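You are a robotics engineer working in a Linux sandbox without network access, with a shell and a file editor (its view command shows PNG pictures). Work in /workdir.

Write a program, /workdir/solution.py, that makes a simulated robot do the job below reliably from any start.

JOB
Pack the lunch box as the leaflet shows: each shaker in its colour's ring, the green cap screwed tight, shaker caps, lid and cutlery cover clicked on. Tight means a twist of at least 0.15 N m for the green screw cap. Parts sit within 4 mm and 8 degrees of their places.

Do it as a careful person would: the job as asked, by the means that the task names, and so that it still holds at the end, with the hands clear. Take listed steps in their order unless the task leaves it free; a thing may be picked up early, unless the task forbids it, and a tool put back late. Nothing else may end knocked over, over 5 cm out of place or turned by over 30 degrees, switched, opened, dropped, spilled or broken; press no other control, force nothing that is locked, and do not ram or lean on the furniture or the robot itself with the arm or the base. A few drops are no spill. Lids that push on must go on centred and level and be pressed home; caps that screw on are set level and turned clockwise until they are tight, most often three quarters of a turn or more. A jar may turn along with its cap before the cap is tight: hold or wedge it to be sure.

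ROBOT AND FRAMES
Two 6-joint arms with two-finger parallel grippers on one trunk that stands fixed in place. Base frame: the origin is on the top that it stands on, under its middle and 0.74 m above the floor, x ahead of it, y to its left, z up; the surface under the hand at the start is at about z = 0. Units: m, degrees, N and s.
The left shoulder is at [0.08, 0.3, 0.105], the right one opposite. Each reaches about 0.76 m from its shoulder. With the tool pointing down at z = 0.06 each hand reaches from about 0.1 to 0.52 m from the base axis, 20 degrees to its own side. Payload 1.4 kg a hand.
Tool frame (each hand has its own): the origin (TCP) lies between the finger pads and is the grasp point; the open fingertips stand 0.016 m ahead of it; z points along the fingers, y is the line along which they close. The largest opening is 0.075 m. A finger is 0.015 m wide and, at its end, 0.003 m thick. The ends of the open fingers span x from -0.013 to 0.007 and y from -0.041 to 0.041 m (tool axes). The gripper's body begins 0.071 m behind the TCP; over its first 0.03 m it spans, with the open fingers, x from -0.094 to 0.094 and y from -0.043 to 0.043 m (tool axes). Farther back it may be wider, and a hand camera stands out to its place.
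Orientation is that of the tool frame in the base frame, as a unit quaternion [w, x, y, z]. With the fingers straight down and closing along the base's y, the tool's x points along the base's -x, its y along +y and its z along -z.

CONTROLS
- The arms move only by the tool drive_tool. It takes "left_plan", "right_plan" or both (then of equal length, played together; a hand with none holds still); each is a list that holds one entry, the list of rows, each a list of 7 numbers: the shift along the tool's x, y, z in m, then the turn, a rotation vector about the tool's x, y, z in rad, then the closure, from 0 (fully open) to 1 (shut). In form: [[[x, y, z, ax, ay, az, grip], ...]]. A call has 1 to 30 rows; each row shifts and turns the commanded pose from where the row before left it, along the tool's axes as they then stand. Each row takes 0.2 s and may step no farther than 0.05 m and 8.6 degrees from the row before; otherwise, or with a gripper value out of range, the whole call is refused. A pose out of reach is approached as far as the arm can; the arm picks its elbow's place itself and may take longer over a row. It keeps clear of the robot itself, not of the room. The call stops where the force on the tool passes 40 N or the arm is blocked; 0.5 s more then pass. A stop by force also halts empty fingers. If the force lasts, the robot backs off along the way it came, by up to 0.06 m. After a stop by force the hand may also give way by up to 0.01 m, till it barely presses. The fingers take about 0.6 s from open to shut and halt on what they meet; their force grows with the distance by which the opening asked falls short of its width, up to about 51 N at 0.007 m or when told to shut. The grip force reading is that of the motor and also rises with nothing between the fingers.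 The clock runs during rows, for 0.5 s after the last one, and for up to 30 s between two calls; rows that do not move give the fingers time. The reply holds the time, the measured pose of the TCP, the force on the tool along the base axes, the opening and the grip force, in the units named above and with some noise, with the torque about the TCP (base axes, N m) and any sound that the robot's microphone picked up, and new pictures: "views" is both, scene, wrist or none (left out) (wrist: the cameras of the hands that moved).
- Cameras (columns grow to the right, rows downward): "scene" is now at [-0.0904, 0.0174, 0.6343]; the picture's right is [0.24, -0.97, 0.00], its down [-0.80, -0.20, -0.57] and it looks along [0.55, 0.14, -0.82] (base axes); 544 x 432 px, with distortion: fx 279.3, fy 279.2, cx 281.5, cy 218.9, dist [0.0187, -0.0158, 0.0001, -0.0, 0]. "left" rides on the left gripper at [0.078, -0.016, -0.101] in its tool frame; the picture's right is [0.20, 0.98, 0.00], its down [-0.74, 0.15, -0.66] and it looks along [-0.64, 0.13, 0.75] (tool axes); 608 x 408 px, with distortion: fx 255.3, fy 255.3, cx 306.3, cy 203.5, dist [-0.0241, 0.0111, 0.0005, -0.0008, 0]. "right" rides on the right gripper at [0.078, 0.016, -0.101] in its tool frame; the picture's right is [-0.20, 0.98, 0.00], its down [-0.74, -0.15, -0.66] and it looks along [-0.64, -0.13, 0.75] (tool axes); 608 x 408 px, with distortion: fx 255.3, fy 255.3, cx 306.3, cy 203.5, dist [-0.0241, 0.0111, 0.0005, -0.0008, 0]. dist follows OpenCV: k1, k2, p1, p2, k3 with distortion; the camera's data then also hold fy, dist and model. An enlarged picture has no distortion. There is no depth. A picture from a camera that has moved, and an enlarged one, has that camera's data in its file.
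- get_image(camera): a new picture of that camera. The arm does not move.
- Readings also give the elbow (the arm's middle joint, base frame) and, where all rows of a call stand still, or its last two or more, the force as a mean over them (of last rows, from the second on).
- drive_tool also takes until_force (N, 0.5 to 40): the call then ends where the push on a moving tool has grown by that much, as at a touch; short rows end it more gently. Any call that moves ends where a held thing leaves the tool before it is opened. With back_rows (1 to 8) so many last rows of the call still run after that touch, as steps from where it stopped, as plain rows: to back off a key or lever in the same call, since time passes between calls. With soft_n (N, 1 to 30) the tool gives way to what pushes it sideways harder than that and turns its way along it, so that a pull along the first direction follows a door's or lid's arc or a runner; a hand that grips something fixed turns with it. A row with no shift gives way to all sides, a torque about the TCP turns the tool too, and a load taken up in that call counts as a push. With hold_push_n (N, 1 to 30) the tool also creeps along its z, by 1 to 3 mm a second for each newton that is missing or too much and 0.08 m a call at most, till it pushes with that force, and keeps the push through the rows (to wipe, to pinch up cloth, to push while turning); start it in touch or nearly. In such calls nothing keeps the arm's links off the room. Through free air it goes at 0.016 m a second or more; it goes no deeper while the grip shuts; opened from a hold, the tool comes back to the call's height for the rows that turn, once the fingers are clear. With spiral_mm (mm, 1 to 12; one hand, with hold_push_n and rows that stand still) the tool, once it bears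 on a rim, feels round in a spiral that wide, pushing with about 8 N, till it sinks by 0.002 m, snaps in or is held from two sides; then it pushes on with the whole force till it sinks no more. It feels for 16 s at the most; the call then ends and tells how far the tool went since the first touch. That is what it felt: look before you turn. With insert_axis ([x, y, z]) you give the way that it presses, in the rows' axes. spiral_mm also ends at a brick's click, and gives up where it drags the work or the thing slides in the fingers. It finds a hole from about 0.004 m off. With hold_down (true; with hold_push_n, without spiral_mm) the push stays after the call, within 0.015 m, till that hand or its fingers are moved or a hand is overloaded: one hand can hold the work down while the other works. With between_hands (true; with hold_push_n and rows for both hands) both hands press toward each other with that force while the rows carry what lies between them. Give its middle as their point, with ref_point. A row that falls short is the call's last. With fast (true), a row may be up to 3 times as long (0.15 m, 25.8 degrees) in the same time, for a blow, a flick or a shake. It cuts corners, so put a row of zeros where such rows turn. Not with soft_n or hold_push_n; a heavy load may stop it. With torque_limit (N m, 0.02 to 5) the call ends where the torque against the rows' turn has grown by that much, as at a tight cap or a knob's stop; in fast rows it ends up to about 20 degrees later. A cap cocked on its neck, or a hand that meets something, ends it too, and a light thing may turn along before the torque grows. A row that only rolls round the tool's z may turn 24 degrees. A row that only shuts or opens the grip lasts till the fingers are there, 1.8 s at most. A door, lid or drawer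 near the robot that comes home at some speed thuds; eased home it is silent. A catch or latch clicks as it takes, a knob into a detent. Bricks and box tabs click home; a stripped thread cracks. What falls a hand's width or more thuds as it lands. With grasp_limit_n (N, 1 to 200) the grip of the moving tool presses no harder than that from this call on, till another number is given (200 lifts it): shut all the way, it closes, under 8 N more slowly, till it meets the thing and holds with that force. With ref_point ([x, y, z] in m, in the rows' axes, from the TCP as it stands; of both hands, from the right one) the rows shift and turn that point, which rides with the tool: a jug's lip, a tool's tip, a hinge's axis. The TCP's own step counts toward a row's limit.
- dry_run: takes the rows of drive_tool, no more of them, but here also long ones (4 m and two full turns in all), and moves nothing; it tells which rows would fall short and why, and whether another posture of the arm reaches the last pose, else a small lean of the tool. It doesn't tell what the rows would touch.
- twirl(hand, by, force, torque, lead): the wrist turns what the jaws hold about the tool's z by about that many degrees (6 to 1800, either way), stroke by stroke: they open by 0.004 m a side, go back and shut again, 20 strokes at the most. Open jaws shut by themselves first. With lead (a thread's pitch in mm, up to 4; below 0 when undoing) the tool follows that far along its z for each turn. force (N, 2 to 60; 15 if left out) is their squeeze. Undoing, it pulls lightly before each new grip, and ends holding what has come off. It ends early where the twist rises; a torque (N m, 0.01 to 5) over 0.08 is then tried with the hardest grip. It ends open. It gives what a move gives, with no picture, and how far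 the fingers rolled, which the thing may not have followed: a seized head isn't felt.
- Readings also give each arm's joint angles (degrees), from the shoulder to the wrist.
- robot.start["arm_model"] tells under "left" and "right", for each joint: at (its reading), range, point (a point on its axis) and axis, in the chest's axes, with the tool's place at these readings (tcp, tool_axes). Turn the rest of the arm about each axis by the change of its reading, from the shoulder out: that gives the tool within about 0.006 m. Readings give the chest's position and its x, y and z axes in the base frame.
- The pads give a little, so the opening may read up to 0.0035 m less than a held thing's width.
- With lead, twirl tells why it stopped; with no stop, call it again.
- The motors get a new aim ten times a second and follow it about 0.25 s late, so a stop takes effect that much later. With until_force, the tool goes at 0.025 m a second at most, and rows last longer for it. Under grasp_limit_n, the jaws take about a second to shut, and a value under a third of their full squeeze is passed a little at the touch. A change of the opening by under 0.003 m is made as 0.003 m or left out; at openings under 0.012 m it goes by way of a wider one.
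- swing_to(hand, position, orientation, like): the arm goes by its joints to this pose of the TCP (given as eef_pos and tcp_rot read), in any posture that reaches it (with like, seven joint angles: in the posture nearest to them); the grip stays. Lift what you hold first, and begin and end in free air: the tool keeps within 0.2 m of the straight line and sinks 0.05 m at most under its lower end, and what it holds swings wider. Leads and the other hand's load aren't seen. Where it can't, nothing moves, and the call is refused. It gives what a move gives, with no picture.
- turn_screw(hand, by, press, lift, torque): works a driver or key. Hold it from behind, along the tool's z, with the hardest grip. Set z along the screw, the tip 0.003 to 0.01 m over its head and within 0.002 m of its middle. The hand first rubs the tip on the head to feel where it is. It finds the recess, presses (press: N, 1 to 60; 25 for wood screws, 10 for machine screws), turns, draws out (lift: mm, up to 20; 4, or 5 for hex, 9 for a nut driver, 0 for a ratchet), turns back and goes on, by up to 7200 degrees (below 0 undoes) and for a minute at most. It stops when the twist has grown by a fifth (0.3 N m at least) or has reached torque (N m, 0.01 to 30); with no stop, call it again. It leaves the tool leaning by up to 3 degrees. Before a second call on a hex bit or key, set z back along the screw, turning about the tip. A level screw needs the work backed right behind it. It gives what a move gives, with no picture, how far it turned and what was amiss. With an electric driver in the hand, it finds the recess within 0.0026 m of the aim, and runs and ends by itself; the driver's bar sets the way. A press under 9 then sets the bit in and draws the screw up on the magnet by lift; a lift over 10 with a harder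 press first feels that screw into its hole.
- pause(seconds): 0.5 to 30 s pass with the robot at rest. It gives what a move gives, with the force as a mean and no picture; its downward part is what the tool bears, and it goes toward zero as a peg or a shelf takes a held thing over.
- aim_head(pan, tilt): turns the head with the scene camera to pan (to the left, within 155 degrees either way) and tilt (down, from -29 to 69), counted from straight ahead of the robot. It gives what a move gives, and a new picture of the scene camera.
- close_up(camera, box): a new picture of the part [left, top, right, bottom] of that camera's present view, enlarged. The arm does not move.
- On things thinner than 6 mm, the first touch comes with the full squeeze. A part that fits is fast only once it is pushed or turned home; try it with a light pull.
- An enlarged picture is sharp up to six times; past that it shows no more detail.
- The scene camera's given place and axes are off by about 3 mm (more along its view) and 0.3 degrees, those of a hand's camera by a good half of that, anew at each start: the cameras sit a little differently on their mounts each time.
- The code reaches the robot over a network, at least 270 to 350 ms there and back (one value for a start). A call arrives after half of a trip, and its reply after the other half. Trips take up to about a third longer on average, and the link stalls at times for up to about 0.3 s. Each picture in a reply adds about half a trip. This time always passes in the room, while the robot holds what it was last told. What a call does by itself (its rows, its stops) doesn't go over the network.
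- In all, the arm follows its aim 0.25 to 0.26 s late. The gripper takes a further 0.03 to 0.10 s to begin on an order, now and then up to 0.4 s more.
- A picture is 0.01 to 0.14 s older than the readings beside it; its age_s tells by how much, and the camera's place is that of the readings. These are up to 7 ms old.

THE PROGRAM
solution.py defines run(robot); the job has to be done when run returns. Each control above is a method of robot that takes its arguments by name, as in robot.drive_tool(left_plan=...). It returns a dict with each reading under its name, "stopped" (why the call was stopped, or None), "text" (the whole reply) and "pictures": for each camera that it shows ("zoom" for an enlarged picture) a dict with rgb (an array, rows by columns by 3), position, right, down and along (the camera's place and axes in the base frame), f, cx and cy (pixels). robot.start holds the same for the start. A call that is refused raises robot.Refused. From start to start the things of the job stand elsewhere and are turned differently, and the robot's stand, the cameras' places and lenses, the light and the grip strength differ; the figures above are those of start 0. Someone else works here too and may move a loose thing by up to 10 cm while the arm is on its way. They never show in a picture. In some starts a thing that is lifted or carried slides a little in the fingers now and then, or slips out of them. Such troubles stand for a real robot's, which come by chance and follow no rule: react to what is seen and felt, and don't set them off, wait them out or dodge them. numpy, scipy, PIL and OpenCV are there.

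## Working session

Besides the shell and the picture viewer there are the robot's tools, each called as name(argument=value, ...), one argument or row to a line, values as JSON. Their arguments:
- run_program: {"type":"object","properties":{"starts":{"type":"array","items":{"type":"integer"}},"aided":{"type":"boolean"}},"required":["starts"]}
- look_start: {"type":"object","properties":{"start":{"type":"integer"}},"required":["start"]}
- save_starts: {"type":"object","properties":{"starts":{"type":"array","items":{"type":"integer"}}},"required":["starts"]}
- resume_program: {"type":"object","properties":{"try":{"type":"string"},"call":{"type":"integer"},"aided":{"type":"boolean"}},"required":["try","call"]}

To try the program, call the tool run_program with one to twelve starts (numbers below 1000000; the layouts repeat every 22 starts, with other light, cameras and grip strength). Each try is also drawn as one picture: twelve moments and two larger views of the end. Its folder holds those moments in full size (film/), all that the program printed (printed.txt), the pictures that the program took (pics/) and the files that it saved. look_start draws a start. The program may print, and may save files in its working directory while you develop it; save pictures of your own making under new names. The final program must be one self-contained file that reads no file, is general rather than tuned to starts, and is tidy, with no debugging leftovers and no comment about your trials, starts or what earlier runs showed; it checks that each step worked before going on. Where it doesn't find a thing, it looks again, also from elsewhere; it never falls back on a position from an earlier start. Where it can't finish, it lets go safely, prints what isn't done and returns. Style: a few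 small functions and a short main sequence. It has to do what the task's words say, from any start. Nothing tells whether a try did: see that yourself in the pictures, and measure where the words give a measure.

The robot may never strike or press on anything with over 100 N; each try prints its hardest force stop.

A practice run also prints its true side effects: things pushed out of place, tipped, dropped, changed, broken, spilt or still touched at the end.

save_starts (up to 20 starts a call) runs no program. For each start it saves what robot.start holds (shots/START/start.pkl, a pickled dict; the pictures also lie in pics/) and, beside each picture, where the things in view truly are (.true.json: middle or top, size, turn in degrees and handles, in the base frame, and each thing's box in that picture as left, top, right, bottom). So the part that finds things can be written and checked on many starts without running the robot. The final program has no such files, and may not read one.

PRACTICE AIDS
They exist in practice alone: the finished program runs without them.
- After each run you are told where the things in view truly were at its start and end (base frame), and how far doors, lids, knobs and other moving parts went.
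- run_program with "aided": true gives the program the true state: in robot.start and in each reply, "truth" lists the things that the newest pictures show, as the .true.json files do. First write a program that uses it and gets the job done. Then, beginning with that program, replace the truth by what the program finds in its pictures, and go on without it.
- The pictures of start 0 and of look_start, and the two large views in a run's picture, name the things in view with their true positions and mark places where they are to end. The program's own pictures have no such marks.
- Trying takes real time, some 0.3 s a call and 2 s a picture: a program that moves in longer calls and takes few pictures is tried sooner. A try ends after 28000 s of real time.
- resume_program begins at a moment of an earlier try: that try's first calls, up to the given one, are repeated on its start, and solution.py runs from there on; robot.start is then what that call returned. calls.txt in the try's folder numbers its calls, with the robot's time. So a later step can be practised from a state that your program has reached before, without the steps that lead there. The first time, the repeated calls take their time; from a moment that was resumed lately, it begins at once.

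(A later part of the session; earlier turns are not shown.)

```bash
cd /workdir; cat src/i_route.py src/j_calibrate.py src/k_plan.py
```

```text
# ---------------------------------------------------------------- ways for the arms

TUCKED = np.array([-75, -15, 75, 75, 90, 0.0])
PARKED = np.array([-145, 50, 30, 80, 90, 0.0])


def held_by(scene, arm):
    return next((part for part in scene.parts.values() if part.carrier is arm), None)


def other_arm(scene, arm):
    return scene.arms[1 - scene.arms.index(arm)]


def slack(joints):
    """How far joint angles are from the ends of their ranges. A nearly straight elbow adds little reach."""
    return min(*joints - LOWEST, *HIGHEST - joints, max(joints[2] - LOWEST[2], 0) ** 2 / 45)


def leeway(scene, arm, joints, opening):
    """How much room a posture has: before the robot's guard, as reckoned and as met with, between the wrist's motor
    and the leaflet, and between the load and the upper arm."""
    gaps = [crowding(joints, opening)] + [2 * abs(joints - refused).max() - 16 for refused in arm.refused]
    (shoulder, _, wrist, _, tool), leaflet, held = links(arm.hand, joints), scene['leaflet'], held_by(scene, arm)
    if leaflet.known:
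        gaps.append(LEAFLET.solids[1].distance(carried(inv(leaflet.pose) @ pose(arm.errors[:3]) @ wrist, (55, 0, -70))) - 58)
    if held and held.kind is not BOX:
        gaps.append(LIMBS[0][0].distance(carried(inv(shoulder) @ tool @ held.offset, held.kind.hem)).min() - 8)
    return min(gaps)


def ease(scene, arm, tool, opening):
    """How far a pose of the tool is from all limits of the arm, in about degrees."""
    joints = arm.solve(tool)
    spare = slack(joints)
    return spare if spare < 0 else min(spare, leeway(scene, arm, joints, opening) / 2 + 1.5)


def room(scene, tools, points, margins, *but):
    """For each of some poses: how far points that ride with it keep from everything but the parts named."""
    tools = np.array(tools)
    placed = points @ tools[:, :3, :3].transpose(0, 2, 1) + tools[:, None, :3, 3]
    return clearance(placed, margins, scene.bodies(*but) + [(STAND, np.eye(4))])


def outfit(scene, arm):
    """Points all over a hand and its load, and how far to keep things from each."""
    points, margins = hand_points(arm.hand, arm.gape)
    held = held_by(scene, arm)
    load = carried(held.offset, held.kind.hem) if held else np.zeros((0, 3))
    return np.r_[points, load], np.r_[margins, np.zeros(len(load))]


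def pinch(scene, arm, path):
    """By how much the hand and its load lack room along a path of joint angles: in all, and at the worst."""
    postures = np.concatenate([np.linspace(start, end, int(abs(end - start).max() / 3) + 2) for start, end in zip(path, path[1:])])
    tools = np.array([arm.tool(joints) for joints in postures])
    gaps = room(scene, tools, *outfit(scene, arm), held_by(scene, arm))
    gaps = np.minimum(gaps, [leeway(scene, arm, joints, arm.gape) + 15 for joints in postures])
    gone = np.r_[0, norm(np.diff(tools[:, :3, 3], axis=0), axis=1).cumsum()]
    needed = np.minimum(np.minimum(gaps[0] + 0.1 * gone, gaps[-1] + 0.1 * (gone[-1] - gone)), 18) - 2
    lack = np.maximum(needed - gaps, 0)
    return lack @ lack, lack.max()


def posture_for(arm, tool):
    return np.clip(arm.solve(tool), LOWEST + 2, HIGHEST - 2)


def raised(arm, joints, height, radius):
    """A posture like this one, with the tool at least so high and at most so far out."""
    tool = arm.tool(joints)
    out = tool[:2, 3] - foot(arm.hand)[:2]
    return posture_for(arm, shift(*out * min(radius / norm(out) - 1, 0), max(height - tool[2, 3], 0)) @ tool)


def route(scene, arm, joints):
    """A clear path to a posture, without its end: up, over and down, and bent at random for as long as that helps."""
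    ends, tried, chance = (arm.goal, joints), [], np.random.default_rng(0)
    hang, far = outfit(scene, arm)[0][:, 2].max(), apart(*map(arm.tool, ends)) > 100
    for height, radius in product((0, 60, 85, 115, 160, 210)[int(far):], (np.inf, 330)):
        first, last = ([raised(arm, end, height + hang, out) for out in (np.inf, radius)] for end in ends)
        vias = [*first, (first[1] + last[1]) / 2, *last[::-1]]
        tried.append((pinch(scene, arm, [ends[0], *vias, ends[1]]), vias))
        if tried[-1][0][0] == 0:
            return vias
    lack, vias = min(tried, key=lambda item: item[0])
    for which in chance.integers(len(vias), size=300):
        if lack[1] > 2:
            tool = arm.tool(vias[which])
            tool = pose(tool[:3, 3] + chance.normal(0, 18, 3), (0, 0, chance.normal(0, 15))) @ shift(*-tool[:3, 3]) @ tool
            bent = [*vias[:which], posture_for(arm, tool), *vias[which + 1:]]
            lack, vias = min((lack, vias), (pinch(scene, arm, [ends[0], *bent, ends[1]]), bent), key=lambda item: item[0])
    if lack[1] > 12:
        raise Trouble(f'there is no clear way for the {arm.hand} arm')
    return vias


def stow(scene, arm, posture=TUCKED):
    """Takes an arm out of the way."""
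    if abs(arm.goal - posture).max() > 5:
        near, far = (np.r_[max(joints[0], -130), TUCKED[1:]] for joints in (arm.goal, posture))
        arm.follow([*route(scene, arm, near), near, far, posture])
        arm.aim = None


def travel(scene, arm, tool, within=np.inf, onward=SINK):
    """Takes an arm's tool to a pose in free air, from which it is to go on in some direction."""
    stow(scene, other_arm(scene, arm))
    if arm.goal[0] < PARKED[0] + 5:
        stow(scene, arm)
    joints = arm.solve(tool)
    if slack(joints) < -1:
        raise Trouble(f'the {arm.hand} arm cannot reach that far')
    arm.land(tool, within, route(scene, arm, joints) if abs(joints - arm.goal).max() > 3 else (), onward)
# ---------------------------------------------------------------- calibrating the arms

def in_sight(view, part, within=420):
    """Whether a view shows a part's middle from near by."""
    way = part.pose[:3, 3] + (0, 0, part.kind.height / 2) - view.eye
    hidden = cast(view.screens, view.eye, way[None] / norm(way))[0][0] < norm(way)
    return norm(way) < within and view.inside(view.pixels(view.eye + way), 15) and not hidden


def viewpoints(scene, arm, landmarks, count):
    """Some tool poses, as unlike as can be, that are well clear of everything and have many landmarks in sight."""
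    chance = np.random.default_rng(0)
    places = np.array([part.pose[:3, 3] for part in landmarks])
    worth = np.array([3 if part.kind.radius > 60 else 1 for part in landmarks])
    points, margins = hand_points(arm.hand, WIDEST)
    found = []
    for joints in chance.uniform((-80, -10, 25, 35, 65, -100), (110, 70, 135, 85, 115, 100), (3000, 6)):
        tool = arm.tool(joints)
        local = carried(inv(tool @ arm.mount), places)
        seen = (abs(local[:, :2]) < local[:, 2:] * (1.0, 0.65)).all(1) & (norm(local, axis=1) < 380)
        if 95 < tool[2, 3] < 170 and lean(tool @ DOWN) < 40 and scene.beyond(tool[:3, 3]) < 30 and seen.sum() > 1 and crowding(joints, WIDEST) > 25:
            found.append((seen @ worth, joints, tool))
    gaps = room(scene, [tool for _, _, tool in found], points, margins + 20)
    found = [item for item, gap in zip(found, gaps) if gap > 19]
    chosen = [max(found, key=lambda item: item[0])]
    while len(chosen) < count:
        chosen.append(max(found, key=lambda item: min(item[0], 5) * min(norm((item[1] - other[1]) / (2, 1, 1.5, 1.5, 1, 3)) for other in chosen)))
    return [tool for _, _, tool in sorted(chosen, key=lambda item: item[1][0])]


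def marks(view, part, at):
    """The points of a part that its fit pins down in a view, and their pixels: the middle, or the ends of a big one."""
    points = part.kind.solids[0].middle[None]
    if part.kind.radius > 60:
        points = Outline(view, part.kind.solids, at, most=100).points
        points = points[np.unique((points[:, :2] @ [[1, 1, -1, -1], [1, -1, 1, -1]]).argmax(0))] if len(points) else points
    return [(view, part, point, pixel) for point, pixel in zip(points, view.pixels(carried(at, points)))]


def adjust(arm, sightings):
    """Finds the arm's errors and the landmarks' places that best explain the sightings. Gives the typical miss."""
    views, parts = (list(dict.fromkeys(item[k] for item in sightings)) for k in (0, 1))
    of_view, of_part = ([among.index(item[k]) for item in sightings] for k, among in enumerate((views, parts)))
    points = np.array([part.pose[:3, :3] @ point for _, part, point, _ in sightings])
    places = np.array([part.pose[:3, 3] for part in parts])
    slopes = np.array([(pixel - view.centre) / view.focal for view, _, _, pixel in sightings])
    spread = np.r_[ERROR_SPREAD, np.ravel([(part.doubt, part.doubt, 3 if part.kind.soft else 0.2, 2) for part in parts])]

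    @lru_cache
    def cameras(errors):
        return inv([arm.camera(view.joints, np.array(errors)) for view in views])[of_view]

    def misses(scaled):
        errors, moves = np.split(scaled * spread, [len(ERROR_SPREAD)])
        moves = moves.reshape(-1, 4)
        turned = Rotation.from_euler('z', moves[of_part, 3], degrees=True).apply(points)
        placed = np.c_[turned + (places + moves[:, :3])[of_part], np.ones(len(points))]
        local = np.einsum('nij,nj->ni', cameras(tuple(USUAL_ERRORS + errors)), placed)
        return np.r_[(local[:, :2] / local[:, 2:3] - slopes).ravel() / 0.0025, scaled]

    scaled = np.zeros(len(spread))
    for tolerance in (12, 2):
        scaled = least_squares(misses, scaled, loss='cauchy', f_scale=tolerance, max_nfev=15).x
    errors, moves = np.split(scaled * spread, [len(ERROR_SPREAD)])
    arm.errors = USUAL_ERRORS + errors
    for view in views:
        arm.place(view)
    return {part: shift(*move[:3]) @ part.pose @ turn(z=move[3]) for part, move in zip(parts, moves.reshape(-1, 4))}, np.median(abs(misses(scaled)[:2 * len(points)]))


def find_fingers(arm, views):
    """Finds where the camera sits on the hand, from the open fingertips in its pictures."""
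    views = [copy(view) for view in views]
    for view in views:
        view.pose, view.screens = arm.stated_mount, []
    fit = Fit(views, FINGERTIPS, np.eye(4), (2, 2, 2.5, 0, 0, 0), 5, most=300)
    note(arm.hand, 'fingers', round(fit.score, 2), twist(fit.pose)[:3].round(1))
    arm.mount = inv(fit.pose) @ arm.stated_mount


def calibrate(scene, arm):
    """Looks at the things from many sides, and finds the errors of the arm that make all the pictures agree."""
    landmarks = [part for part in scene.parts.values() if part.known and part.kind.holds and 'divider' not in part.name]
    views = []
    for tool in viewpoints(scene, arm, landmarks, 12):
        with suppress(Trouble):
            travel(scene, arm, tool)
            views.append(arm.look())
    find_fingers(arm, views[::2])
    pairs = [(view, part) for view in map(arm.place, views) for part in landmarks if in_sight(view, part)]
    found = [(view, part, pick_out(scene, part, [view], part.pose[:2, 3], 45)) for view, part in pairs]
    poses, miss = adjust(arm, [mark for view, part, at in found if at is not None for mark in marks(view, part, at)])
    for span in (6, 2.5):
        sightings = []
        for view, part in pairs:
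            loose = (span, span, span, 1, 1, 1) if part.kind.radius > 60 else (span, span, 1, 0, 0, 2)
            fit = Fit([view], part.kind.solids, poses.get(part, part.pose), loose, span, scene.bodies(part), most=250)
            if fit.score > 0.55:
                sightings += marks(view, part, fit.pose)
        poses, miss = adjust(arm, sightings)
        note(arm.hand, len(sightings), round(miss, 2), arm.errors.round(2))
    for part, at in poses.items():
        part.put(at)
        part.doubt = 1.5
    orient(scene, views)
# ---------------------------------------------------------------- choosing how to hold things

# `grasp` is the tool's pose in the thing's frame. It leans by `tilt` along the jaws and by `sway` across them.
Hold = namedtuple('Hold', 'arm grasp width gape tilt sway')
STROKE = 30


def holds(scene, part, sways=None):
    """The ways to hold a part, each with its cost. A ball takes any lean, anything else is set askew by a sway."""
    (low, high), ball = part.kind.pads, part.kind is TOMATO
    for tilt, sway in product((0, 12, -12, 24, -24, 35, -35, 45, -45, -55), sways or ((0, 13, -13) if ball else (0,))):
        axes = turn(y=-tilt) @ DOWN
        x, _, z = carried(axes, PAD).T
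        pad = pose((0, 0, (low + high) / 2), (sway, 0, 0)) @ shift(-x[z - z.min() < high - low].mean(), 0, (low - high) / 2 - z.min())
        for (angle, along, across, width), arm in product(part.kind.holds, scene.arms):
            cost = (tilt / 15) ** 2 + (sway / (15 if ball else 7)) ** 2 + 5 * part.failures.count((arm.hand, tilt))
            gape = width + 5 + (0 if ball else abs(sway) / 2)
            yield cost, Hold(arm, turn(z=angle) @ shift(along, across) @ pad @ axes, width, gape, tilt, sway)


def headroom(scene, part, at):
    """How far a part has to rise from a pose to be clear over all that is near."""
    near = [other for other in scene.parts.values() if other is not part and other.known and other.kind is not LEAFLET
            and apart(other.pose, at) < other.kind.radius + part.kind.radius + 20]
    return max([other.pose[2, 3] + other.kind.height + 10 - at[2, 3] for other in near] + [part.kind.height - part.kind.pads[0] + 18, 30])


def way_in(kind):
    """The poses, from its target, that a part goes through. A divider dips its near end in and pushes the box along by
    it, which leaves room for the far end."""
    half = kind.points[:, 0].max()
    return [shift(-half - out, 0, up) @ turn(y=-np.degrees(dip / half)) @ shift(half)
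            for out, up, dip in ((-6, 43.4, 12), (3.5, 29, 12), (8, 28, 1), (3, 6, 0)) if kind.thin]


def strain(part, hold, joints):
    """The cost of pressing a part on in a posture. The robot stops where the command leads the tool by about 140 mm,
    or where the command meets its guard."""
    hand, aim = hold.arm.hand, joints + hold.arm.lead(joints, 30)
    give = norm((tool_at(hand, aim) - tool_at(hand, joints))[:3, 3])
    return np.clip(give - 100, 0, 50) ** 2 / 60 + np.clip(5 - crowding(aim, hold.width), 0, 30) + (not part.kind.period) * (hold.tilt / 11) ** 2


def stance(scene, part, at, hold):
    """Of the tool poses for a hold on a part at a pose, the best: its cost and the pose."""
    rise = headroom(scene, part, at)
    pressed = part.kind in (BLACK_CAP, WHITE_CAP, GREEN_CAP, LID, COVER) and at[2, 3] > 25
    extras = [turn(z=-STROKE), turn(z=STROKE)] if part.kind is GREEN_CAP and pressed else way_in(part.kind)[:2]
    options = []
    for spin in np.arange(0, 360, part.kind.period or 15):
        tool = at @ turn(z=spin) @ hold.grasp
        if ease(scene, hold.arm, tool, hold.gape) > 1:
            tools = [shift(z=up) @ tool for up in (0, 8, 20, rise)] + [at @ turn(z=spin) @ extra @ hold.grasp for extra in extras]
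            spare = min(ease(scene, hold.arm, each, hold.gape) for each in (tool, *tools[3:]))
            if spare > 1:
                joints = hold.arm.solve(tool)
                options.append((max(2 - spare / 5, 0) ** 2 + (joints[5] / 150) ** 2 + (pressed and strain(part, hold, joints)), tools))
    if not options:
        return np.inf, None
    costs, tools = (np.array(column) for column in zip(*options))
    gaps = room(scene, np.concatenate(tools), *hand_points(hold.arm.hand, hold.gape), part).reshape(len(tools), -1).min(1)
    costs += np.maximum(8 - gaps, 0) ** 2 / 6 + np.maximum(1.5 - gaps, 0) ** 2 * 5
    return costs.min(), tools[costs.argmin(), 0]


def rated(scene, part, at, options):
    """Pairs of cost and hold, with the cost of a stance at a pose added; the best first."""
    options = [(cost + stance(scene, part, at, hold)[0], hold) for cost, hold in options]
    return sorted((option for option in options if option[0] < 100), key=lambda option: option[0])


def free_spots(scene, part):
    """The poses on the table where a part would lie well clear of all others."""
    spots = np.array([pose((x, y, 0), (0, 0, angle)) for x in range(100, 520, 20) for y in range(-460, 720, 20)
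                      for angle in np.arange(0, part.kind.period or 1, 30)])
    outline = part.kind.hem[:len(part.kind.hem) // 2]
    spots = spots[[scene.beyond(carried(spot, outline)).max() < 20 for spot in spots]]
    points = np.concatenate([outline * (share, share, 0) + (0, 0, 13) for share in (1, 0.65, 0.25)])
    gaps = [room(scene, batch, points, np.full(len(points), 16), part) for batch in np.array_split(spots, len(spots) // 100)]
    return spots[np.concatenate(gaps) > 0]


def stretch(arm, points, least, most):
    """How far some points lie nearer to an arm or farther from it than is handy."""
    distance = norm(points[..., :2] - foot(arm.hand)[:2], axis=-1)
    return np.maximum(least - distance, 0) + np.maximum(distance - most, 0)


def plan(scene, part, target):
    """How to take a part to a target: the hold, and the spot where it first has to be put down for another, if any."""
    takes, gives = (rated(scene, part, at, holds(scene, part)) for at in (part.upright, target))
    if not gives:
        raise Trouble(f'no hand can get at the place of the {part.name}')
    best = [(cost, hold, None) for cost, hold in rated(scene, part, target, takes)[:1]] or [(np.inf, None, None)]
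    if not takes and not part.kind.thin and part.kind is not COVER:
        takes = rated(scene, part, part.upright, holds(scene, part, (14, -14, 26, -26)))
    if not takes:
        return None, None
    if best[0][0] > takes[0][0] + gives[0][0] + 8 and not part.kind.thin:
        spots = free_spots(scene, part)
        awkward = sum(stretch(each[0][1].arm, spots[:, :3, 3], 250, 370) for each in (takes, gives))
        for spot in spots[np.argsort(awkward + 0.05 * norm(spots[:, :2, 3] - target[:2, 3], axis=1))[:60:4]]:
            first, second = (rated(scene, part, spot, each[:4]) for each in (takes, gives))
            if first and second:
                best.append((first[0][0] + second[0][0] + 8, first[0][1], spot))
    cost, hold, spot = min(best, key=lambda option: option[0])
    note('plan', part.name, round(cost, 1), hold and (hold.arm.hand, hold.tilt + hold.sway / 100), None if spot is None else twist(spot)[[0, 1, 5]].round(), round(takes[0][0], 1), round(gives[0][0], 1))
    if hold is None:
        raise Trouble(f'there is no way to bring the {part.name} to its place')
    return hold, spot
```

```bash
cd /workdir; sed -n 1,300p src/l_moves.py
```

```text
# ---------------------------------------------------------------- keeping track of things

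def refit(scene, part, view, loose, span, pivot=None):
    """Fits a part to a picture; the box together with its dividers."""
    riders = [other for other in scene.parts.values() if other.carrier is part and other.kind.thin]
    solids = part.kind.solids + [Solid('white', carried(rider.offset, rider.kind.solids[0].points)) for rider in riders]
    return Fit([view], solids, part.pose, loose, span, scene.bodies(part, *riders), pivot, 1500 if part.kind.radius > 70 else 500)


def freedom(part, sideways):
    """How far a part that lies by itself may be from where it is thought to be."""
    height = 10 if part.adrift else 2.5 if part.kind.soft else 1.2
    tilt = 0 if part.kind is TOMATO else 4 if part.adrift or part.kind is FRITTATA else 0.3 if part.kind.period else 0
    return sideways, sideways, height, tilt, tilt, 3 if part.kind.period else 0


def locate(scene, part, view):
    """Finds a part in a picture, where it was or else round about, and first what it rides on. Gives how far it was off."""
    expected, root, last = part.pose, part.root, part.root.pose
    fit = refit(scene, root, view, freedom(root, 2 * root.doubt), max(2 + 2 * root.doubt, 10 if root.kind in (BOX, LID) else 6))
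    if fit.score < 0.7:  # In an unusual posture the arm misjudges its height.
        wide = refit(scene, root, view, np.maximum(freedom(root, 7), (0, 0, 6, 0, 0, 0)), 12)
        note('  wide', root.name, round(fit.score, 2), round(wide.score, 2), twist(inv(root.pose) @ wide.pose).round(1))
        fit = wide if wide.score > fit.score + 0.12 else fit
    if fit.score < 0.65 and (at := pick_out(scene, root, [view], root.pose[:2, 3], 140)) is not None:
        note('  search', root.name, round(fit.score, 2), fit.count, twist(inv(root.pose) @ at).round(1))
        root.put(at)
        fit = max(fit, refit(scene, root, view, freedom(root, 3), 4), key=lambda each: each.score)
    if fit.score < (0.48 if apart(fit.pose, last) < 8 else 0.62):
        note('  lost', root.name, round(fit.score, 2), fit.count)
        root.put(last)
        root.ghosts.append(last)
        root.lose()
        raise Trouble(f'the {root.name} is not where it was')
    root.put(fit.pose)
    root.doubt = 1.5
    note('  locate', root.name, round(fit.score, 2), fit.count, twist(inv(expected) @ part.pose).round(1))
    if part is not root:
        part.put(refit(scene, part, view, (0.5, 0.5, 0.3, 0, 0, 0), 2).pose, part.carrier)
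    return norm((part.pose - expected)[:3, 3])


def keep_up(scene, view):
    """Follows the loose things in a picture that someone has moved."""
    for part in scene.loose():
        if part.known and not part.kind.thin and in_sight(view, part, 300):
            fit = refit(scene, part, view, freedom(part, 2 * part.doubt), 2 + 2 * part.doubt)
            if fit.score < 0.35 and fit.count > 25 and (at := pick_out(scene, part, [view], part.pose[:2, 3], 120)) is not None:
                note('  moved', part.name, round(fit.score, 2), twist(inv(part.pose) @ at).round(1))
                part.put(at)
                part.doubt = 3


def check_hold(scene, part):
    """Finds how a part lies in the fingers. Gives whether the picture bears that out."""
    arm, kind = part.carrier, part.kind
    view = arm.look(part.hem if kind.radius < 70 else None)
    tilts = (1, 2, 1) if kind.height > 20 or kind.period else (0, 0, 0)
    loose = (2.5, 0.8, 0, 0, 0, 0) if kind is TOMATO else (2.5, 0.8, 2.5, *tilts)
    fit = refit(scene, part, view, loose, 5, arm.pose)
    if fit.score < 0.7:
        wide = refit(scene, part, view, np.multiply(loose, (3, 1, 3, 1, 4, 1)), 12, arm.pose)
        fit = wide if wide.score > max(fit.score + 0.2, 0.65) else fit
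    if not kind.period and not kind.soft and norm(fit.pose[:3, 3] - view.eye) < norm(part.pose[:3, 3] - view.eye) - 1:
        fit = refit(scene, part, view, (2.5, 0.8, 0.3, *tilts), 5, arm.pose @ turn(y=-38))  # Nothing slides toward the camera.
    scene.robot.keep(view, part, fit)
    note('  in hand', part.name, round(fit.score, 2), fit.count, twist(inv(arm.pose) @ fit.pose @ inv(part.offset)).round(1))
    if fit.score > 0.45:
        part.put(fit.pose, arm)
    return fit.score > 0.45 or kind is TOMATO


def sight_along(scene, part):
    """Finds a held divider by its top edge and near end. Gives whether its line is as it was, as it isn't after a slide."""
    arm, before = part.carrier, part.pose
    corner = np.array([part.kind.points[:, 0].min(), 0, part.kind.height])
    view = arm.look(carried(before, corner + [(x, 0, z) for x in (-12, 45) for z in (0, -36)]))
    for loose, span in (((0, 1, 0, 0.3, 0, 0.5), 4), ((6, 0, 0, 0, 0, 0), 12), ((1, 0.5, 0, 0.3, 0, 0.5), 3)):
        fit = refit(scene, part, view, loose, span, before @ shift(*part.hold.grasp[:3, 3]))
        part.put(fit.pose, arm)
    along, aside, _ = carried(inv(before) @ fit.pose, corner) - corner
    scene.robot.keep(view, part, fit, before)
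    note('  along', part.name, round(fit.score, 2), fit.count, round(along, 2), round(aside, 2), twist(inv(before) @ fit.pose).round(1))
    return fit.score > 0.6 and abs(aside) < 0.5


def blur(scene, arm, part, tool):
    """How loosely a picture taken with the tool at this pose would pin a part down."""
    view, held = copy(arm.frame), held_by(scene, arm)
    view.pose = tool @ arm.mount
    view.screens = hand_bodies(tool, arm.opening) + ([(held.kind.solids, tool @ held.offset)] if held else [])
    outline = Outline(view, part.kind.solids[:1], part.pose, most=150)
    if outline.coloured.sum() < 15:
        return np.inf
    slope = outline.misses(part.pose)[1][outline.coloured]
    doubt = np.diag(inv(slope.T @ slope * min(20 / len(slope), 0.5) + np.diag([0.1, 0.1, 1, 5, 5, 1])))
    return np.sqrt(doubt[0] + doubt[1] + doubt[5] * np.radians(part.kind.radius) ** 2 * bool(part.kind.period))


def look_at(scene, arm, part, above, onward=SINK):
    """A picture of a part from a pose over it, or from the best pose near by if that one shows it badly."""
    best, middle = (blur(scene, arm, part, above) if ease(scene, arm, above, arm.gape) > 0 else np.inf, above), level(above)
    note('  blur', part.name, round(best[0], 2))
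    if best[0] > (1 if part.kind.thin else 1.7):
        attitudes = [inv(middle) @ above] + [turn(x=180)] * (not held_by(scene, arm))
        tools = [middle @ turn(z=spin) @ shift(*aside) @ attitude for attitude in attitudes for spin in (0, 40, -40, 80, -80)
                 for aside in product((0, -50, 60, 150), (0, 70, -70, 150, -150), (15, 70))]
        gaps = room(scene, tools, *outfit(scene, arm), held_by(scene, arm))
        options = [(blur(scene, arm, part, tool) + norm(twist(inv(above) @ tool)) / 500, tool)
                   for tool, gap in zip(tools, gaps) if gap > 10 and ease(scene, arm, tool, arm.gape) > 3]
        best = min([best, *options], key=lambda option: option[0])
        note('  side view', round(best[0], 2), twist(inv(middle) @ best[1] @ inv(above) @ middle).round())
    travel(scene, arm, best[1], onward=onward)
    view = arm.look()
    keep_up(scene, view)
    return view


def seek(scene, parts):
    """Finds those of some parts that are missing: from the head, with the arms in two postures, then from the hands."""
    def missing():
        return [part for part in parts if not part.known]

    if missing():
        survey(scene, missing(), [PARKED, TUCKED])
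    for arm in scene.arms:
        for tool in viewpoints(scene, arm, [part for part in scene.parts.values() if part.known], 10) if missing() else ():
            if missing():
                travel(scene, arm, tool)
                view = arm.look()
                for part in missing():
                    if (at := pick_out(scene, part, [view], view.eye[:2], 400)) is not None:
                        part.put(at)
    if missing():
        raise Trouble('not found: ' + ', '.join(part.name for part in missing()))


# ---------------------------------------------------------------- picking up and putting down

def poise(scene, part, at, hold):
    """The tool's pose for a hold on a part at a pose, and the pose clear above that."""
    cost, tool = stance(scene, part, at, hold)
    if cost > 130:
        raise Trouble(f'the {hold.arm.hand} hand cannot get there with the {part.name}')
    return tool, shift(z=headroom(scene, part, at)) @ tool


def widest(scene, part, hold, tool):
    """The opening that leaves the fingers most play between a part and what is round it."""
    def play(opening):
        gap = room(scene, [tool, shift(z=12) @ tool], *hand_points(hold.arm.hand, opening), part).min()
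        return min(gap + 2.5, (opening - hold.width) / 2) + 0.03 * opening

    return max(np.minimum(hold.gape + np.arange(0, 13, 2), WIDEST), key=play)


def approach(scene, part, hold):
    """Brings the open hand over a part, following it if it has been moved. Gives the tool's pose for the grip."""
    arm, off = hold.arm, np.inf
    for _ in range(6):
        tool, above = poise(scene, part, part.upright, hold)
        if off > 15:
            arm.closure = 1 - min(hold.gape + 25, WIDEST) / WIDEST
            off = locate(scene, part, look_at(scene, arm, part, above))
            continue
        arm.closure = 1 - widest(scene, part, hold, tool) / WIDEST
        travel(scene, arm, above, 1.5)
        if part.kind.thin or blur(scene, arm, part, arm.pose) > 3:
            return tool
        before = part.upright
        off = locate(scene, part, arm.look(part.hem if part.kind.radius < 70 else None))
        if off < 3:
            return part.upright @ inv(before) @ tool
    raise Trouble(f'the {part.name} does not keep its place')


def has(hold):
    """Whether the fingers feel something that fits a hold."""
    return hold.arm.clench > 0.7 and hold.arm.opening > max(hold.width - 4.5, 1.2)


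def attach(scene, part, hold, tool):
    """Counts a part as held, by fingers that were to close at the pose `tool`."""
    miss = inv(hold.arm.pose) @ tool
    part.carrier, part.offset, part.hold, part.adrift = hold.arm, shift(miss[0, 3], 0, miss[2, 3]) @ inv(hold.grasp), hold, False
    if part.kind.thin:
        sight_along(scene, part)


def clasp(part, hold):
    """Shuts the fingers on a part. On a soft one they go only just past its width, and farther if they feel too little."""
    if not part.kind.soft:
        return hold.arm.grip(0, part.kind.force)
    for depth in (0.7, 1.0, 1.3, 1.6):
        hold.arm.grip(hold.width - depth, part.kind.force)
        note('  clasp', depth, round(hold.arm.opening, 1), hold.arm.clench)
        if hold.arm.clench > 1.7:
            return
        hold.arm.grip(hold.gape, part.kind.force)


def take(scene, part, hold):
    """Takes hold of a part where it lies."""
    arm = hold.arm
    part.failures.append((arm.hand, hold.tilt))
    tool = approach(scene, part, hold)
    down = arm.settle(tool, part.kind.soft) < 4.5
    if down:
        clasp(part, hold)
    note('  grasp', part.name, twist(inv(tool) @ arm.pose).round(1), 'opening', round(arm.opening, 1), hold.width, arm.clench)
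    if not down or not has(hold) or arm.opening > hold.width + (4 if part.kind is FRITTATA else 2.5) + abs(hold.sway) / 2:
        arm.relax()
        arm.grip(max(hold.gape + 4, arm.opening))
        arm.slide(shift(z=headroom(scene, part, part.pose)) @ tool)
        raise Trouble(f'the fingers missed the {part.name}')
    part.failures.pop()
    part.origin = level(part.pose)
    attach(scene, part, hold, tool)


def fetch(scene, part, hold):
    """Picks a part up and lifts it clear."""
    take(scene, part, hold)
    hold.arm.slide(shift(z=headroom(scene, part, part.pose)) @ hold.arm.tool(hold.arm.goal))
    if not has(hold):
        raise Trouble(f'the {part.name} has slipped out')


def let_go(scene, part, carrier=None):
    """Opens the fingers a little and draws them up."""
    arm = part.carrier
    arm.relax()
    part.put(part.pose, carrier)
    arm.grip(part.hold.gape, part.kind.force)
    arm.slide(shift(z=headroom(scene, part, part.pose)) @ arm.tool(arm.goal))


def set_down(scene, part, spot):
    """Puts a held part down."""
    arm = part.carrier
    tool, above = poise(scene, part, spot, part.hold)
    travel(scene, arm, above, 0.8 if part.kind.thin else np.inf)
    if not part.hold.sway and not part.kind.thin:
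        check_hold(scene, part)
    tool = tool @ inv(part.hold.grasp) @ inv(part.offset)
    arm.settle(tool, part.kind.soft)
    let_go(scene, part)
    part.put(level(part.pose, spot[2, 3]))
    part.doubt = 3


def regrip(scene, part):
    """Stands a divider that has slid in the fingers on the table, which sets it level, and takes it anew."""
    arm, hold = part.carrier, part.hold
    spots = sorted(free_spots(scene, part), key=lambda spot: stretch(arm, spot[:3, 3], 250, 370) + 0.1 * apart(spot, part.pose))
    if not spots:
        raise Trouble(f'there is no room to take the {part.name} anew')
    tool, above = poise(scene, part, min(spots[:40], key=lambda spot: stance(scene, part, spot, hold)[0]), hold)
    note('  regrip', twist(tool @ inv(hold.grasp)).round())
    arm.slide(shift(z=35) @ arm.tool(arm.goal))
    travel(scene, arm, shift(z=85) @ tool)
    arm.slide(shift(z=-3) @ tool, 4)
    arm.relax()
    arm.grip(13)
    arm.settle(tool)
    arm.grip(0, part.kind.force)
    if not has(hold):
        raise Trouble(f'the {part.name} has fallen over')
    attach(scene, part, hold, tool)
    arm.slide(above)


def free_hands(scene, but=None):
    """After trouble: puts back what a hand still holds, and gives up as lost what it doesn't hold any more."""
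    for arm in scene.arms:
        if part := held_by(scene, arm):
            arm.relax()
            if not has(part.hold):
                part.lose(0)
                arm.grip(WIDEST)
            elif part is not but:
                set_down(scene, part, part.origin)


def draw_near(scene, part):
    """Draws a part that no hand can take toward the nearer arm, with the shut fingertips pressing on a corner of its top."""
    arm = min(scene.arms, key=lambda each: norm(part.pose[:3, 3] - foot(each.hand)))
    top, options = part.kind.solids[0].points.max(0), []
    for corner in carried(part.pose, [np.maximum(top - (14, 12, 0), 0) * (i, j, 1) for i in (-1, 1) for j in (-1, 1)]):
        outward = heading(corner - foot(arm.hand))
        for tilt, roll, veer in product((25, 35, 45, 52, 58), (0, 90, -90), (0, 25, -25)):
            tool = pose(corner, (0, 0, outward)) @ turn(y=-tilt) @ DOWN @ pose((0, 0, -16), (0, 0, roll))
            pull = turn(z=outward + veer) @ shift(x=-110) @ turn(z=-outward - veer)
            tools = [shift(z=35) @ tool, shift(z=-4) @ tool, pull @ tool]
            if min(ease(scene, arm, each, 0) for each in tools) > 2:
                gap = min(room(scene, tools, *hand_points(arm.hand, 0), part).min(),
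                          room(scene, [pull @ part.pose @ shift(z=12)], part.kind.hem * (1, 1, 0), np.full(len(part.kind.hem), 8), part)[0])
                options.append((tilt / 10 + abs(veer) / 20 + max(8 - gap, 0), tools[0], pull))
    if not options or part.kind.thin:
        raise Trouble(f'no hand can get at the {part.name}')
```

```bash
cd /workdir; sed -n 300,545p src/l_moves.py; cat src/m_job.py
```

```text
        raise Trouble(f'no hand can get at the {part.name}')
    _, above, pull = min(options, key=lambda option: option[0])
    before = level(part.pose)
    note('draw', _, arm.solve(above).round(), above[:3, 3].round(), pull[:2, 3].round())
    if locate(scene, part, look_at(scene, arm, part, above)) < 15:
        above = level(part.pose) @ inv(before) @ above
        arm.grip(0, 50)
        travel(scene, arm, above, 3)
        arm.slide(shift(z=-35) @ above, 4)
        arm.press(6)
        arm.slide(pull @ arm.tool(arm.goal), 6)
        arm.relax()
        arm.slide(shift(z=40) @ arm.tool(arm.goal))
        part.put(pull @ part.pose)
        part.failures.clear()
        locate(scene, part, look_at(scene, arm, part, arm.tool(arm.goal)))


def shove_plan(scene, cost):
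    """A hold on the box and a pose to slide it to by that hold, where it costs clearly less than now; or None."""
    box = scene['box']
    inside = [part for part in scene.parts.values() if part.root is box]
    start, takes = level(box.pose, 0), rated(scene, box, level(box.pose, 0), holds(scene, box))
    moves = np.array(list(product(range(-108, 109, 12), range(-108, 109, 12), range(-100, 101, 10))))
    moves = moves[norm(moves[:, :2], axis=1) < 115]
    costs = cost(np.array([start @ pose((x, y, 0), (0, 0, angle)) for x, y, angle in moves])) + 0.1 * norm(moves, axis=1)
    rim = np.concatenate([np.c_[BOX.solids[0].rim(80)[0], np.full(80, z)] for z in (5, 16)])
    least = min(room(scene, [start], rim, np.zeros(len(rim)), *inside)[0], 8) - 1
    for x, y, angle in moves[np.argsort(costs)[:(costs < 0.7 * cost(start[None])[0]).sum()]]:
        way = np.array([start @ pose((share * x, share * y, 0), (0, 0, share * angle)) for share in np.linspace(1, 0, 9)])
        if all(room(scene, part, rim, np.zeros(len(rim)), *inside).min() > gap for part, gap in ((way[:1], 12), (way, least))):
            for _, hold in takes[:8]:
                tools = way @ hold.grasp
                if min(ease(scene, hold.arm, tool, hold.gape) for tool in [shift(z=35) @ tools[0], *tools]) > 2 and \
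                        room(scene, tools, *hand_points(hold.arm.hand, hold.gape), *inside).min() > 5:
                    return hold, way[0]


def make_room(scene, places):
    """Slides the box by its wall, if places in it lie too near an arm's foot or too far from both."""
    box = scene['box']

    def awkward(poses):
        points = places @ poses[:, :3, :3].transpose(0, 2, 1) + poses[:, None, :3, 3]
        return np.min([stretch(arm, points, 190, 400) for arm in scene.arms], 0).max(1)

    if awkward(box.pose[None])[0] > 28 and (found := shove_plan(scene, awkward)):
        (hold, end), start = found, box.pose
        note('room', twist(inv(start) @ end).round(), awkward(np.array([start, end])).round(), hold.arm.hand, hold.tilt)
        take(scene, box, hold)
        try:
            if apart(box.pose, start) < 10:
                way = twist(inv(level(box.pose)) @ level(end, box.pose[2, 3] + 0.5))
                hold.arm.follow([hold.arm.solve(level(box.pose) @ pose(share * way[:3], share * way[3:]) @ inv(box.offset))
                                 for share in np.linspace(0, 1, 40)[1:]])
        finally:
            let_go(scene, box)
        box.put(level(box.pose, 0))
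        box.doubt = 3


# ---------------------------------------------------------------- fitting parts

def slant(part, target):
    """The direction in which a part goes in at first."""
    return target[:3, :3] @ (-6.6 * part.kind.thin, 0, -10)


def aim_at(scene, part, step):
    """Carries a part over its place and measures both. Gives the part's target, turned as suits the hand."""
    arm, base = part.carrier, scene[step.base]
    for _ in range(4):
        tool, above = poise(scene, part, base.pose @ step.offset, part.hold)
        offset = inv(base.pose) @ tool @ inv(part.hold.grasp)
        view = look_at(scene, arm, base.root, above, slant(part, base.pose @ offset))
        if not has(part.hold) or not part.kind.thin and not check_hold(scene, part):
            raise Trouble(f'the {part.name} has slipped in the fingers')
        before = base.pose
        off = locate(scene, base, view)
        if part.kind in (LID, COVER) and off < 5:
            base.put(before)
        if off < 15:
            if not part.kind.thin or sight_along(scene, part):
                return base.pose @ offset
            regrip(scene, part)
    raise Trouble(f'the {part.name} cannot be lined up with the {base.name}')


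def proud(part, target):
    """How high a held part stands above its target."""
    return part.pose[2, 3] - target[2, 3]


def rest(scene, part, target):
    return proud(part, target) < 4.5


def seat(scene, part, target):
    """Presses a part into its slots or its ring. On the ring's rim it feels for the way in."""
    arm = part.carrier
    if proud(part, target) > 4 and not part.kind.thin:
        arm.feel()
        note('  felt', twist(inv(target) @ part.pose).round(1))
        check_hold(scene, part)
    for force in (6, 12):
        if proud(part, target) > 1:
            arm.press(force)
    return proud(part, target) < 4 and lean(part.pose) < 8


def push_home(part, target):
    """Presses a part harder and harder, unless it stands on a rim. Gives whether it has snapped."""
    arm = part.carrier
    with suppress(Trouble):
        for force in (8, 14, 20, 26, 31, 36, 42):
            if arm.snapped or not -12 < proud(part, target) < (12 if force == 8 else 4.5):
                break
            arm.press(force)
            note('  press', force, twist(inv(target) @ part.pose).round(1), arm.load)
    return arm.snapped


def click(scene, part, target):
    """Presses a part on till it snaps. If it doesn't, the hand feels for the way in and presses again."""
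    if not push_home(part, target):
        part.carrier.relax()
        if proud(part, target) < 12:
            part.carrier.feel()
            note('  felt', twist(inv(target) @ part.pose).round(1))
    return push_home(part, target)


def stroke(part, target, grasp, force):
    """Turns a held cap once under a push, and takes a new grip for the next turn. Gives the torque that it took."""
    arm, torque = part.carrier, 0
    with suppress(Trouble):
        arm.press(force)
        arm.slide(target @ turn(z=-STROKE) @ grasp, 4)
        torque = arm.torque
        note('  turn', force, arm.torque, round(twist(arm.pose @ inv(arm.tool(arm.goal)))[5], 2), twist(inv(target) @ part.pose).round(1), arm.robot.last[arm.hand + '_contact_force'])
    return torque


def screw(scene, part, target):
    """Screws a cap on in short strokes, pressing so that its pot stays put, till the wrist feels that it is tight."""
    arm, torques = part.carrier, [0, 0]
    arm.press(5)
    if proud(part, target) > 8:
        return False
    grasp = shift(z=1.5) @ inv(level(part.pose)) @ arm.pose
    for count in range(18):
        torques.append(stroke(part, target, grasp, 26 if torques[-1] > 0.12 or count > 11 else 14))
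        if min(torques[-2:]) > 0.13 and torques[-1] > 0.28 or min(torques[-4:]) > 0.16:
            return True
        arm.relax()
        arm.grip(part.hold.width + 7)
        arm.slide(target @ turn(z=STROKE) @ grasp, 8)
        arm.grip(0, part.kind.force)
    return False


def lower(part, tools):
    """Takes the tool that holds a part through some poses and toward the last. Gives whether it wasn't held up on the way."""
    arm = part.carrier
    for tool in tools[:-1]:
        arm.slide(tool, 3)
        note('    at', twist(inv(tool) @ arm.pose).round(1))
        if arm.pose[2, 3] > tool[2, 3] + 9:
            return False
    arm.settle(tools[-1], part.kind.soft)
    return True


def astray(scene, step):
    """How far a picture shows a part that is down but still held to lie beside its place, if nothing guides it there."""
    part, base = scene[step.part], scene[step.base]
    if part.kind in (FRITTATA, ICE_PACK):
        view = part.carrier.look()
        box = refit(scene, base, view, freedom(base, 2), 9)
        place = box.pose @ step.offset
        fit = Fit([view], part.kind.solids, shift(z=0.3 - proud(part, place)) @ part.pose, (2, 2, 0.6, 1.5, 1.5, 2), 6, scene.bodies(part))
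        note('  astray', round(box.score, 2), round(fit.score, 2), twist(inv(place) @ fit.pose)[:3].round(1), twist(inv(base.pose) @ box.pose).round(1))
        if min(box.score, fit.score) > 0.6:
            return (fit.pose - place)[:2, 3]
    return np.zeros(2)


def insert(scene, part, step):
    """Lowers a held part into its place and makes it fast. Tries again where it catches on a rim or lands beside it."""
    arm, trim = part.carrier, np.zeros(2)
    for attempt, nudge in enumerate((0, 0, 1.4, -1.4)):
        target = shift(*trim) @ aim_at(scene, part, step) @ shift(y=nudge * part.kind.thin)
        tools = [target @ offset @ inv(part.offset) for offset in (*way_in(part.kind), shift())]
        above = shift(z=max(target[2, 3] + headroom(scene, part, target) - (tools[0] @ part.offset)[2, 3], 0)) @ tools[0]
        travel(scene, arm, above, 0.8, slant(part, target))
        arm.snapped = False
        if lower(part, tools) and step.finish(scene, part, target):
            note('  down', twist(inv(target) @ part.pose).round(1), twist(inv(scene[step.base].pose @ step.offset) @ part.pose)[:3].round(1))
            off = astray(scene, step)
            if norm(off) < (2.1, 2.6, np.inf, np.inf)[attempt]:
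                return
            trim = 0.8 * (trim + (part.pose - target)[:2, 3] - off)
        note('  caught', twist(inv(target) @ part.pose).round(1))
        arm.relax()
        arm.slide(above)
        scene[step.base].root.doubt = 4
        if part.kind.thin:
            regrip(scene, part)
    part.failures.append((arm.hand, part.hold.tilt))
    raise Trouble(f'the {part.name} does not go into its place')


def measure(scene, step, views):
    """Where the clearest of some pictures shows a part that has been put in, and whether that is off its place."""
    part, base = scene[step.part], scene[step.base]
    tilt = 0 if part.kind is TOMATO else 2
    at, score = part.pose, None
    for view in views:
        guess = at if score and score > 0.6 else part.pose
        fit = Fit([view], part.kind.solids, guess, (2.5, 2.5, 1, tilt, tilt, 4 if part.kind.period else 0), 8, scene.bodies(part))
        if fit.count >= 25 and (score is None or fit.score > score - 0.05):
            at, score = fit.pose, fit.score
    off = twist(inv(part.like(base.pose @ step.offset)) @ at)
    note('  verify', part.name, score and round(score, 2), fit.count, off.round(1), twist(inv(base.pose @ step.offset) @ at)[:2].round(1))
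    return at, score is not None and (score < 0.35 or norm(off[:3]) > 3.3 or norm(off[3:]) > 6.5)


def verify(scene, step):
    """Looks at a part with the hand that put it in, and counts it as loose again if it isn't in its place."""
    part, base = scene[step.part], scene[step.base]
    view = look_at(scene, part.hold.arm, part, base.pose @ part.lookout)
    locate(scene, base, view)
    at, amiss = measure(scene, step, [view])
    if amiss:
        at, amiss = measure(scene, step, [view, part.hold.arm.look(part.hem)])
    if amiss:
        scene.done.discard(part.name)
        part.put(at)
        part.adrift, part.doubt = abs(proud(part, base.pose @ step.offset)) > 2.5 or lean(at) > 3, 4
        raise Trouble(f'the {part.name} does not sit right')
    if step.finish is rest:
        part.put(level(at), base)
# ---------------------------------------------------------------- the job

# What goes where, in the leaflet's order: the part, its base, its pose on the base, and how it is made fast.
Step = namedtuple('Step', 'part base offset finish')
STEPS = [
    Step('long divider', 'box', shift(z=FLOOR), seat),
    Step('short divider', 'box', pose((0, 0, FLOOR), (0, 0, 90)), seat),
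    Step('frittata 1', 'box', shift(-81.5, -ROW, FLOOR), rest),
    Step('frittata 2', 'box', shift(-30.5, -ROW, FLOOR), rest),
    Step('ice pack', 'box', shift(-55.75, ROW, FLOOR), rest),
    *(Step(f'tomato {k + 1}', 'box', shift(x, -ROW, FLOOR), rest) for k, x in enumerate(SEATS_X)),
    Step('pepper shaker', 'box', shift(PEPPER_X, ROW, FLOOR), seat),
    Step('salt shaker', 'box', shift(SALT_X, ROW, FLOOR), seat),
    Step('pot', 'box', shift(POT_X, ROW, FLOOR), seat),
    Step('black cap', 'pepper shaker', shift(z=36), click),
    Step('white cap', 'salt shaker', shift(z=36), click),
    Step('green cap', 'pot', shift(z=34), screw),
    Step('lid', 'box', shift(z=34), click),
    Step('spoon', 'lid', shift(0, 13.3, 25), rest),
    Step('fork', 'lid', shift(0, -13.3, 25), rest),
    Step('cover', 'lid', shift(z=32.5), click),
]


def get_ready(scene):
    """Finds the things, and measures the arms' errors on them."""
    survey(scene, scene.parts.values(), [PARKED])
    scene.stake_out()
    scene['box'].period = 180
    for arm in scene.arms:
        calibrate(scene, arm)
    with suppress(Trouble):
        seek(scene, scene.loose())


def inspect(scene, base):
    """Looks from the head whether what lies loose in a base is still in its place, and closer where it seems not to be."""
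    for arm in scene.arms:
        stow(scene, arm, PARKED)
    view, = head_view(scene, heading(base.pose[:, 3] - HEAD), lambda whole: [whole.crop(base.hem)])
    before, base.doubt = base.pose, 5
    moved = locate(scene, base, view) > 15
    doubtful = [step for step in STEPS if step.base == base.name and step.finish is rest and measure(scene, step, [view])[1]]
    base.put(base.pose if moved else before)
    base.doubt = 7 if moved else 2
    for step in doubtful:
        verify(scene, step)


def bring(scene, step):
    """Gets a part into a hand that can take it to its place, by way of the table if it needs another hold."""
    part, base = scene[step.part], scene[step.base]
    for _ in range(5):
        hold, spot = plan(scene, part, base.pose @ step.offset)
        if hold is None or part.kind is COVER and part.failures and stretch(hold.arm, part.pose[:, 3], 0, 480):
            draw_near(scene, part)
            continue
        if part.kind in (LID, COVER) and spot is None:  # In the hand it will hide most of its base.
            locate(scene, base, look_at(scene, hold.arm, base, poise(scene, part, base.pose @ step.offset, hold)[1]))
        fetch(scene, part, hold)
        if spot is None:
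            return
        set_down(scene, part, spot)
    raise Trouble(f'the {part.name} needs too many holds')


def pack(scene, step):
    """Takes one part to its place."""
    part, base = scene[step.part], scene[step.base]
    if part.carrier not in scene.arms:
        if part.kind in (LID, COVER):
            inspect(scene, base)
        elif base.kind is BOX:
            make_room(scene, np.array([each.offset[:3, 3] for each in STEPS if each.base == 'box' and each.part not in scene.done]))
        bring(scene, step)
    insert(scene, part, step)
    let_go(scene, part, base)
    part.put(part.like(base.pose @ step.offset), base)
    scene.done.add(part.name)
    if part.kind is LID:
        part.put(base.pose @ step.offset)
        base.put(base.pose, part)
    elif step.finish in (rest, seat):
        part.lookout = inv(base.pose) @ part.hold.arm.tool(part.hold.arm.goal)
        verify(scene, step)


def work(scene):
    """Does the steps in their order, each again after trouble, till all are done or one has failed too often."""
    troubles = []
    while (step := next((step for step in STEPS if step.part not in scene.done), None)) and troubles.count(step.part) < 10:
        note('---', step.part, '#', scene.robot.n)
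        for arm in scene.arms:
            arm.aim = None
        try:
            free_hands(scene, scene[step.part].kind.thin and scene[step.part])
            seek(scene, [scene[step.base].root, scene[step.part]])
            pack(scene, step)
            scene.robot.mark(scene, step)
        except (Trouble, ValueError, scene.robot.Refused) as trouble:
            note(*[] if isinstance(trouble, Trouble) else [__import__('traceback').format_exc()])
            print('Trouble:', trouble)
            troubles.append(step.part)


def finish(scene):
    """Empties the hands, takes them clear, and tells what is left."""
    for _ in range(3):
        try:
            free_hands(scene)
            for arm in scene.arms:
                stow(scene, arm)
            break
        except (Trouble, ValueError, scene.robot.Refused) as trouble:
            print('Trouble:', trouble)
    left = [step.part for step in STEPS if step.part not in scene.done]
    print('Not done: ' + ', '.join(left) if left else 'The lunch box is packed.')


def run(robot):
    scene = Scene(robot)
    try:
        get_ready(scene)
        work(scene)
    except Exception as trouble:
        print('Trouble:', trouble)
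    finish(scene)
```

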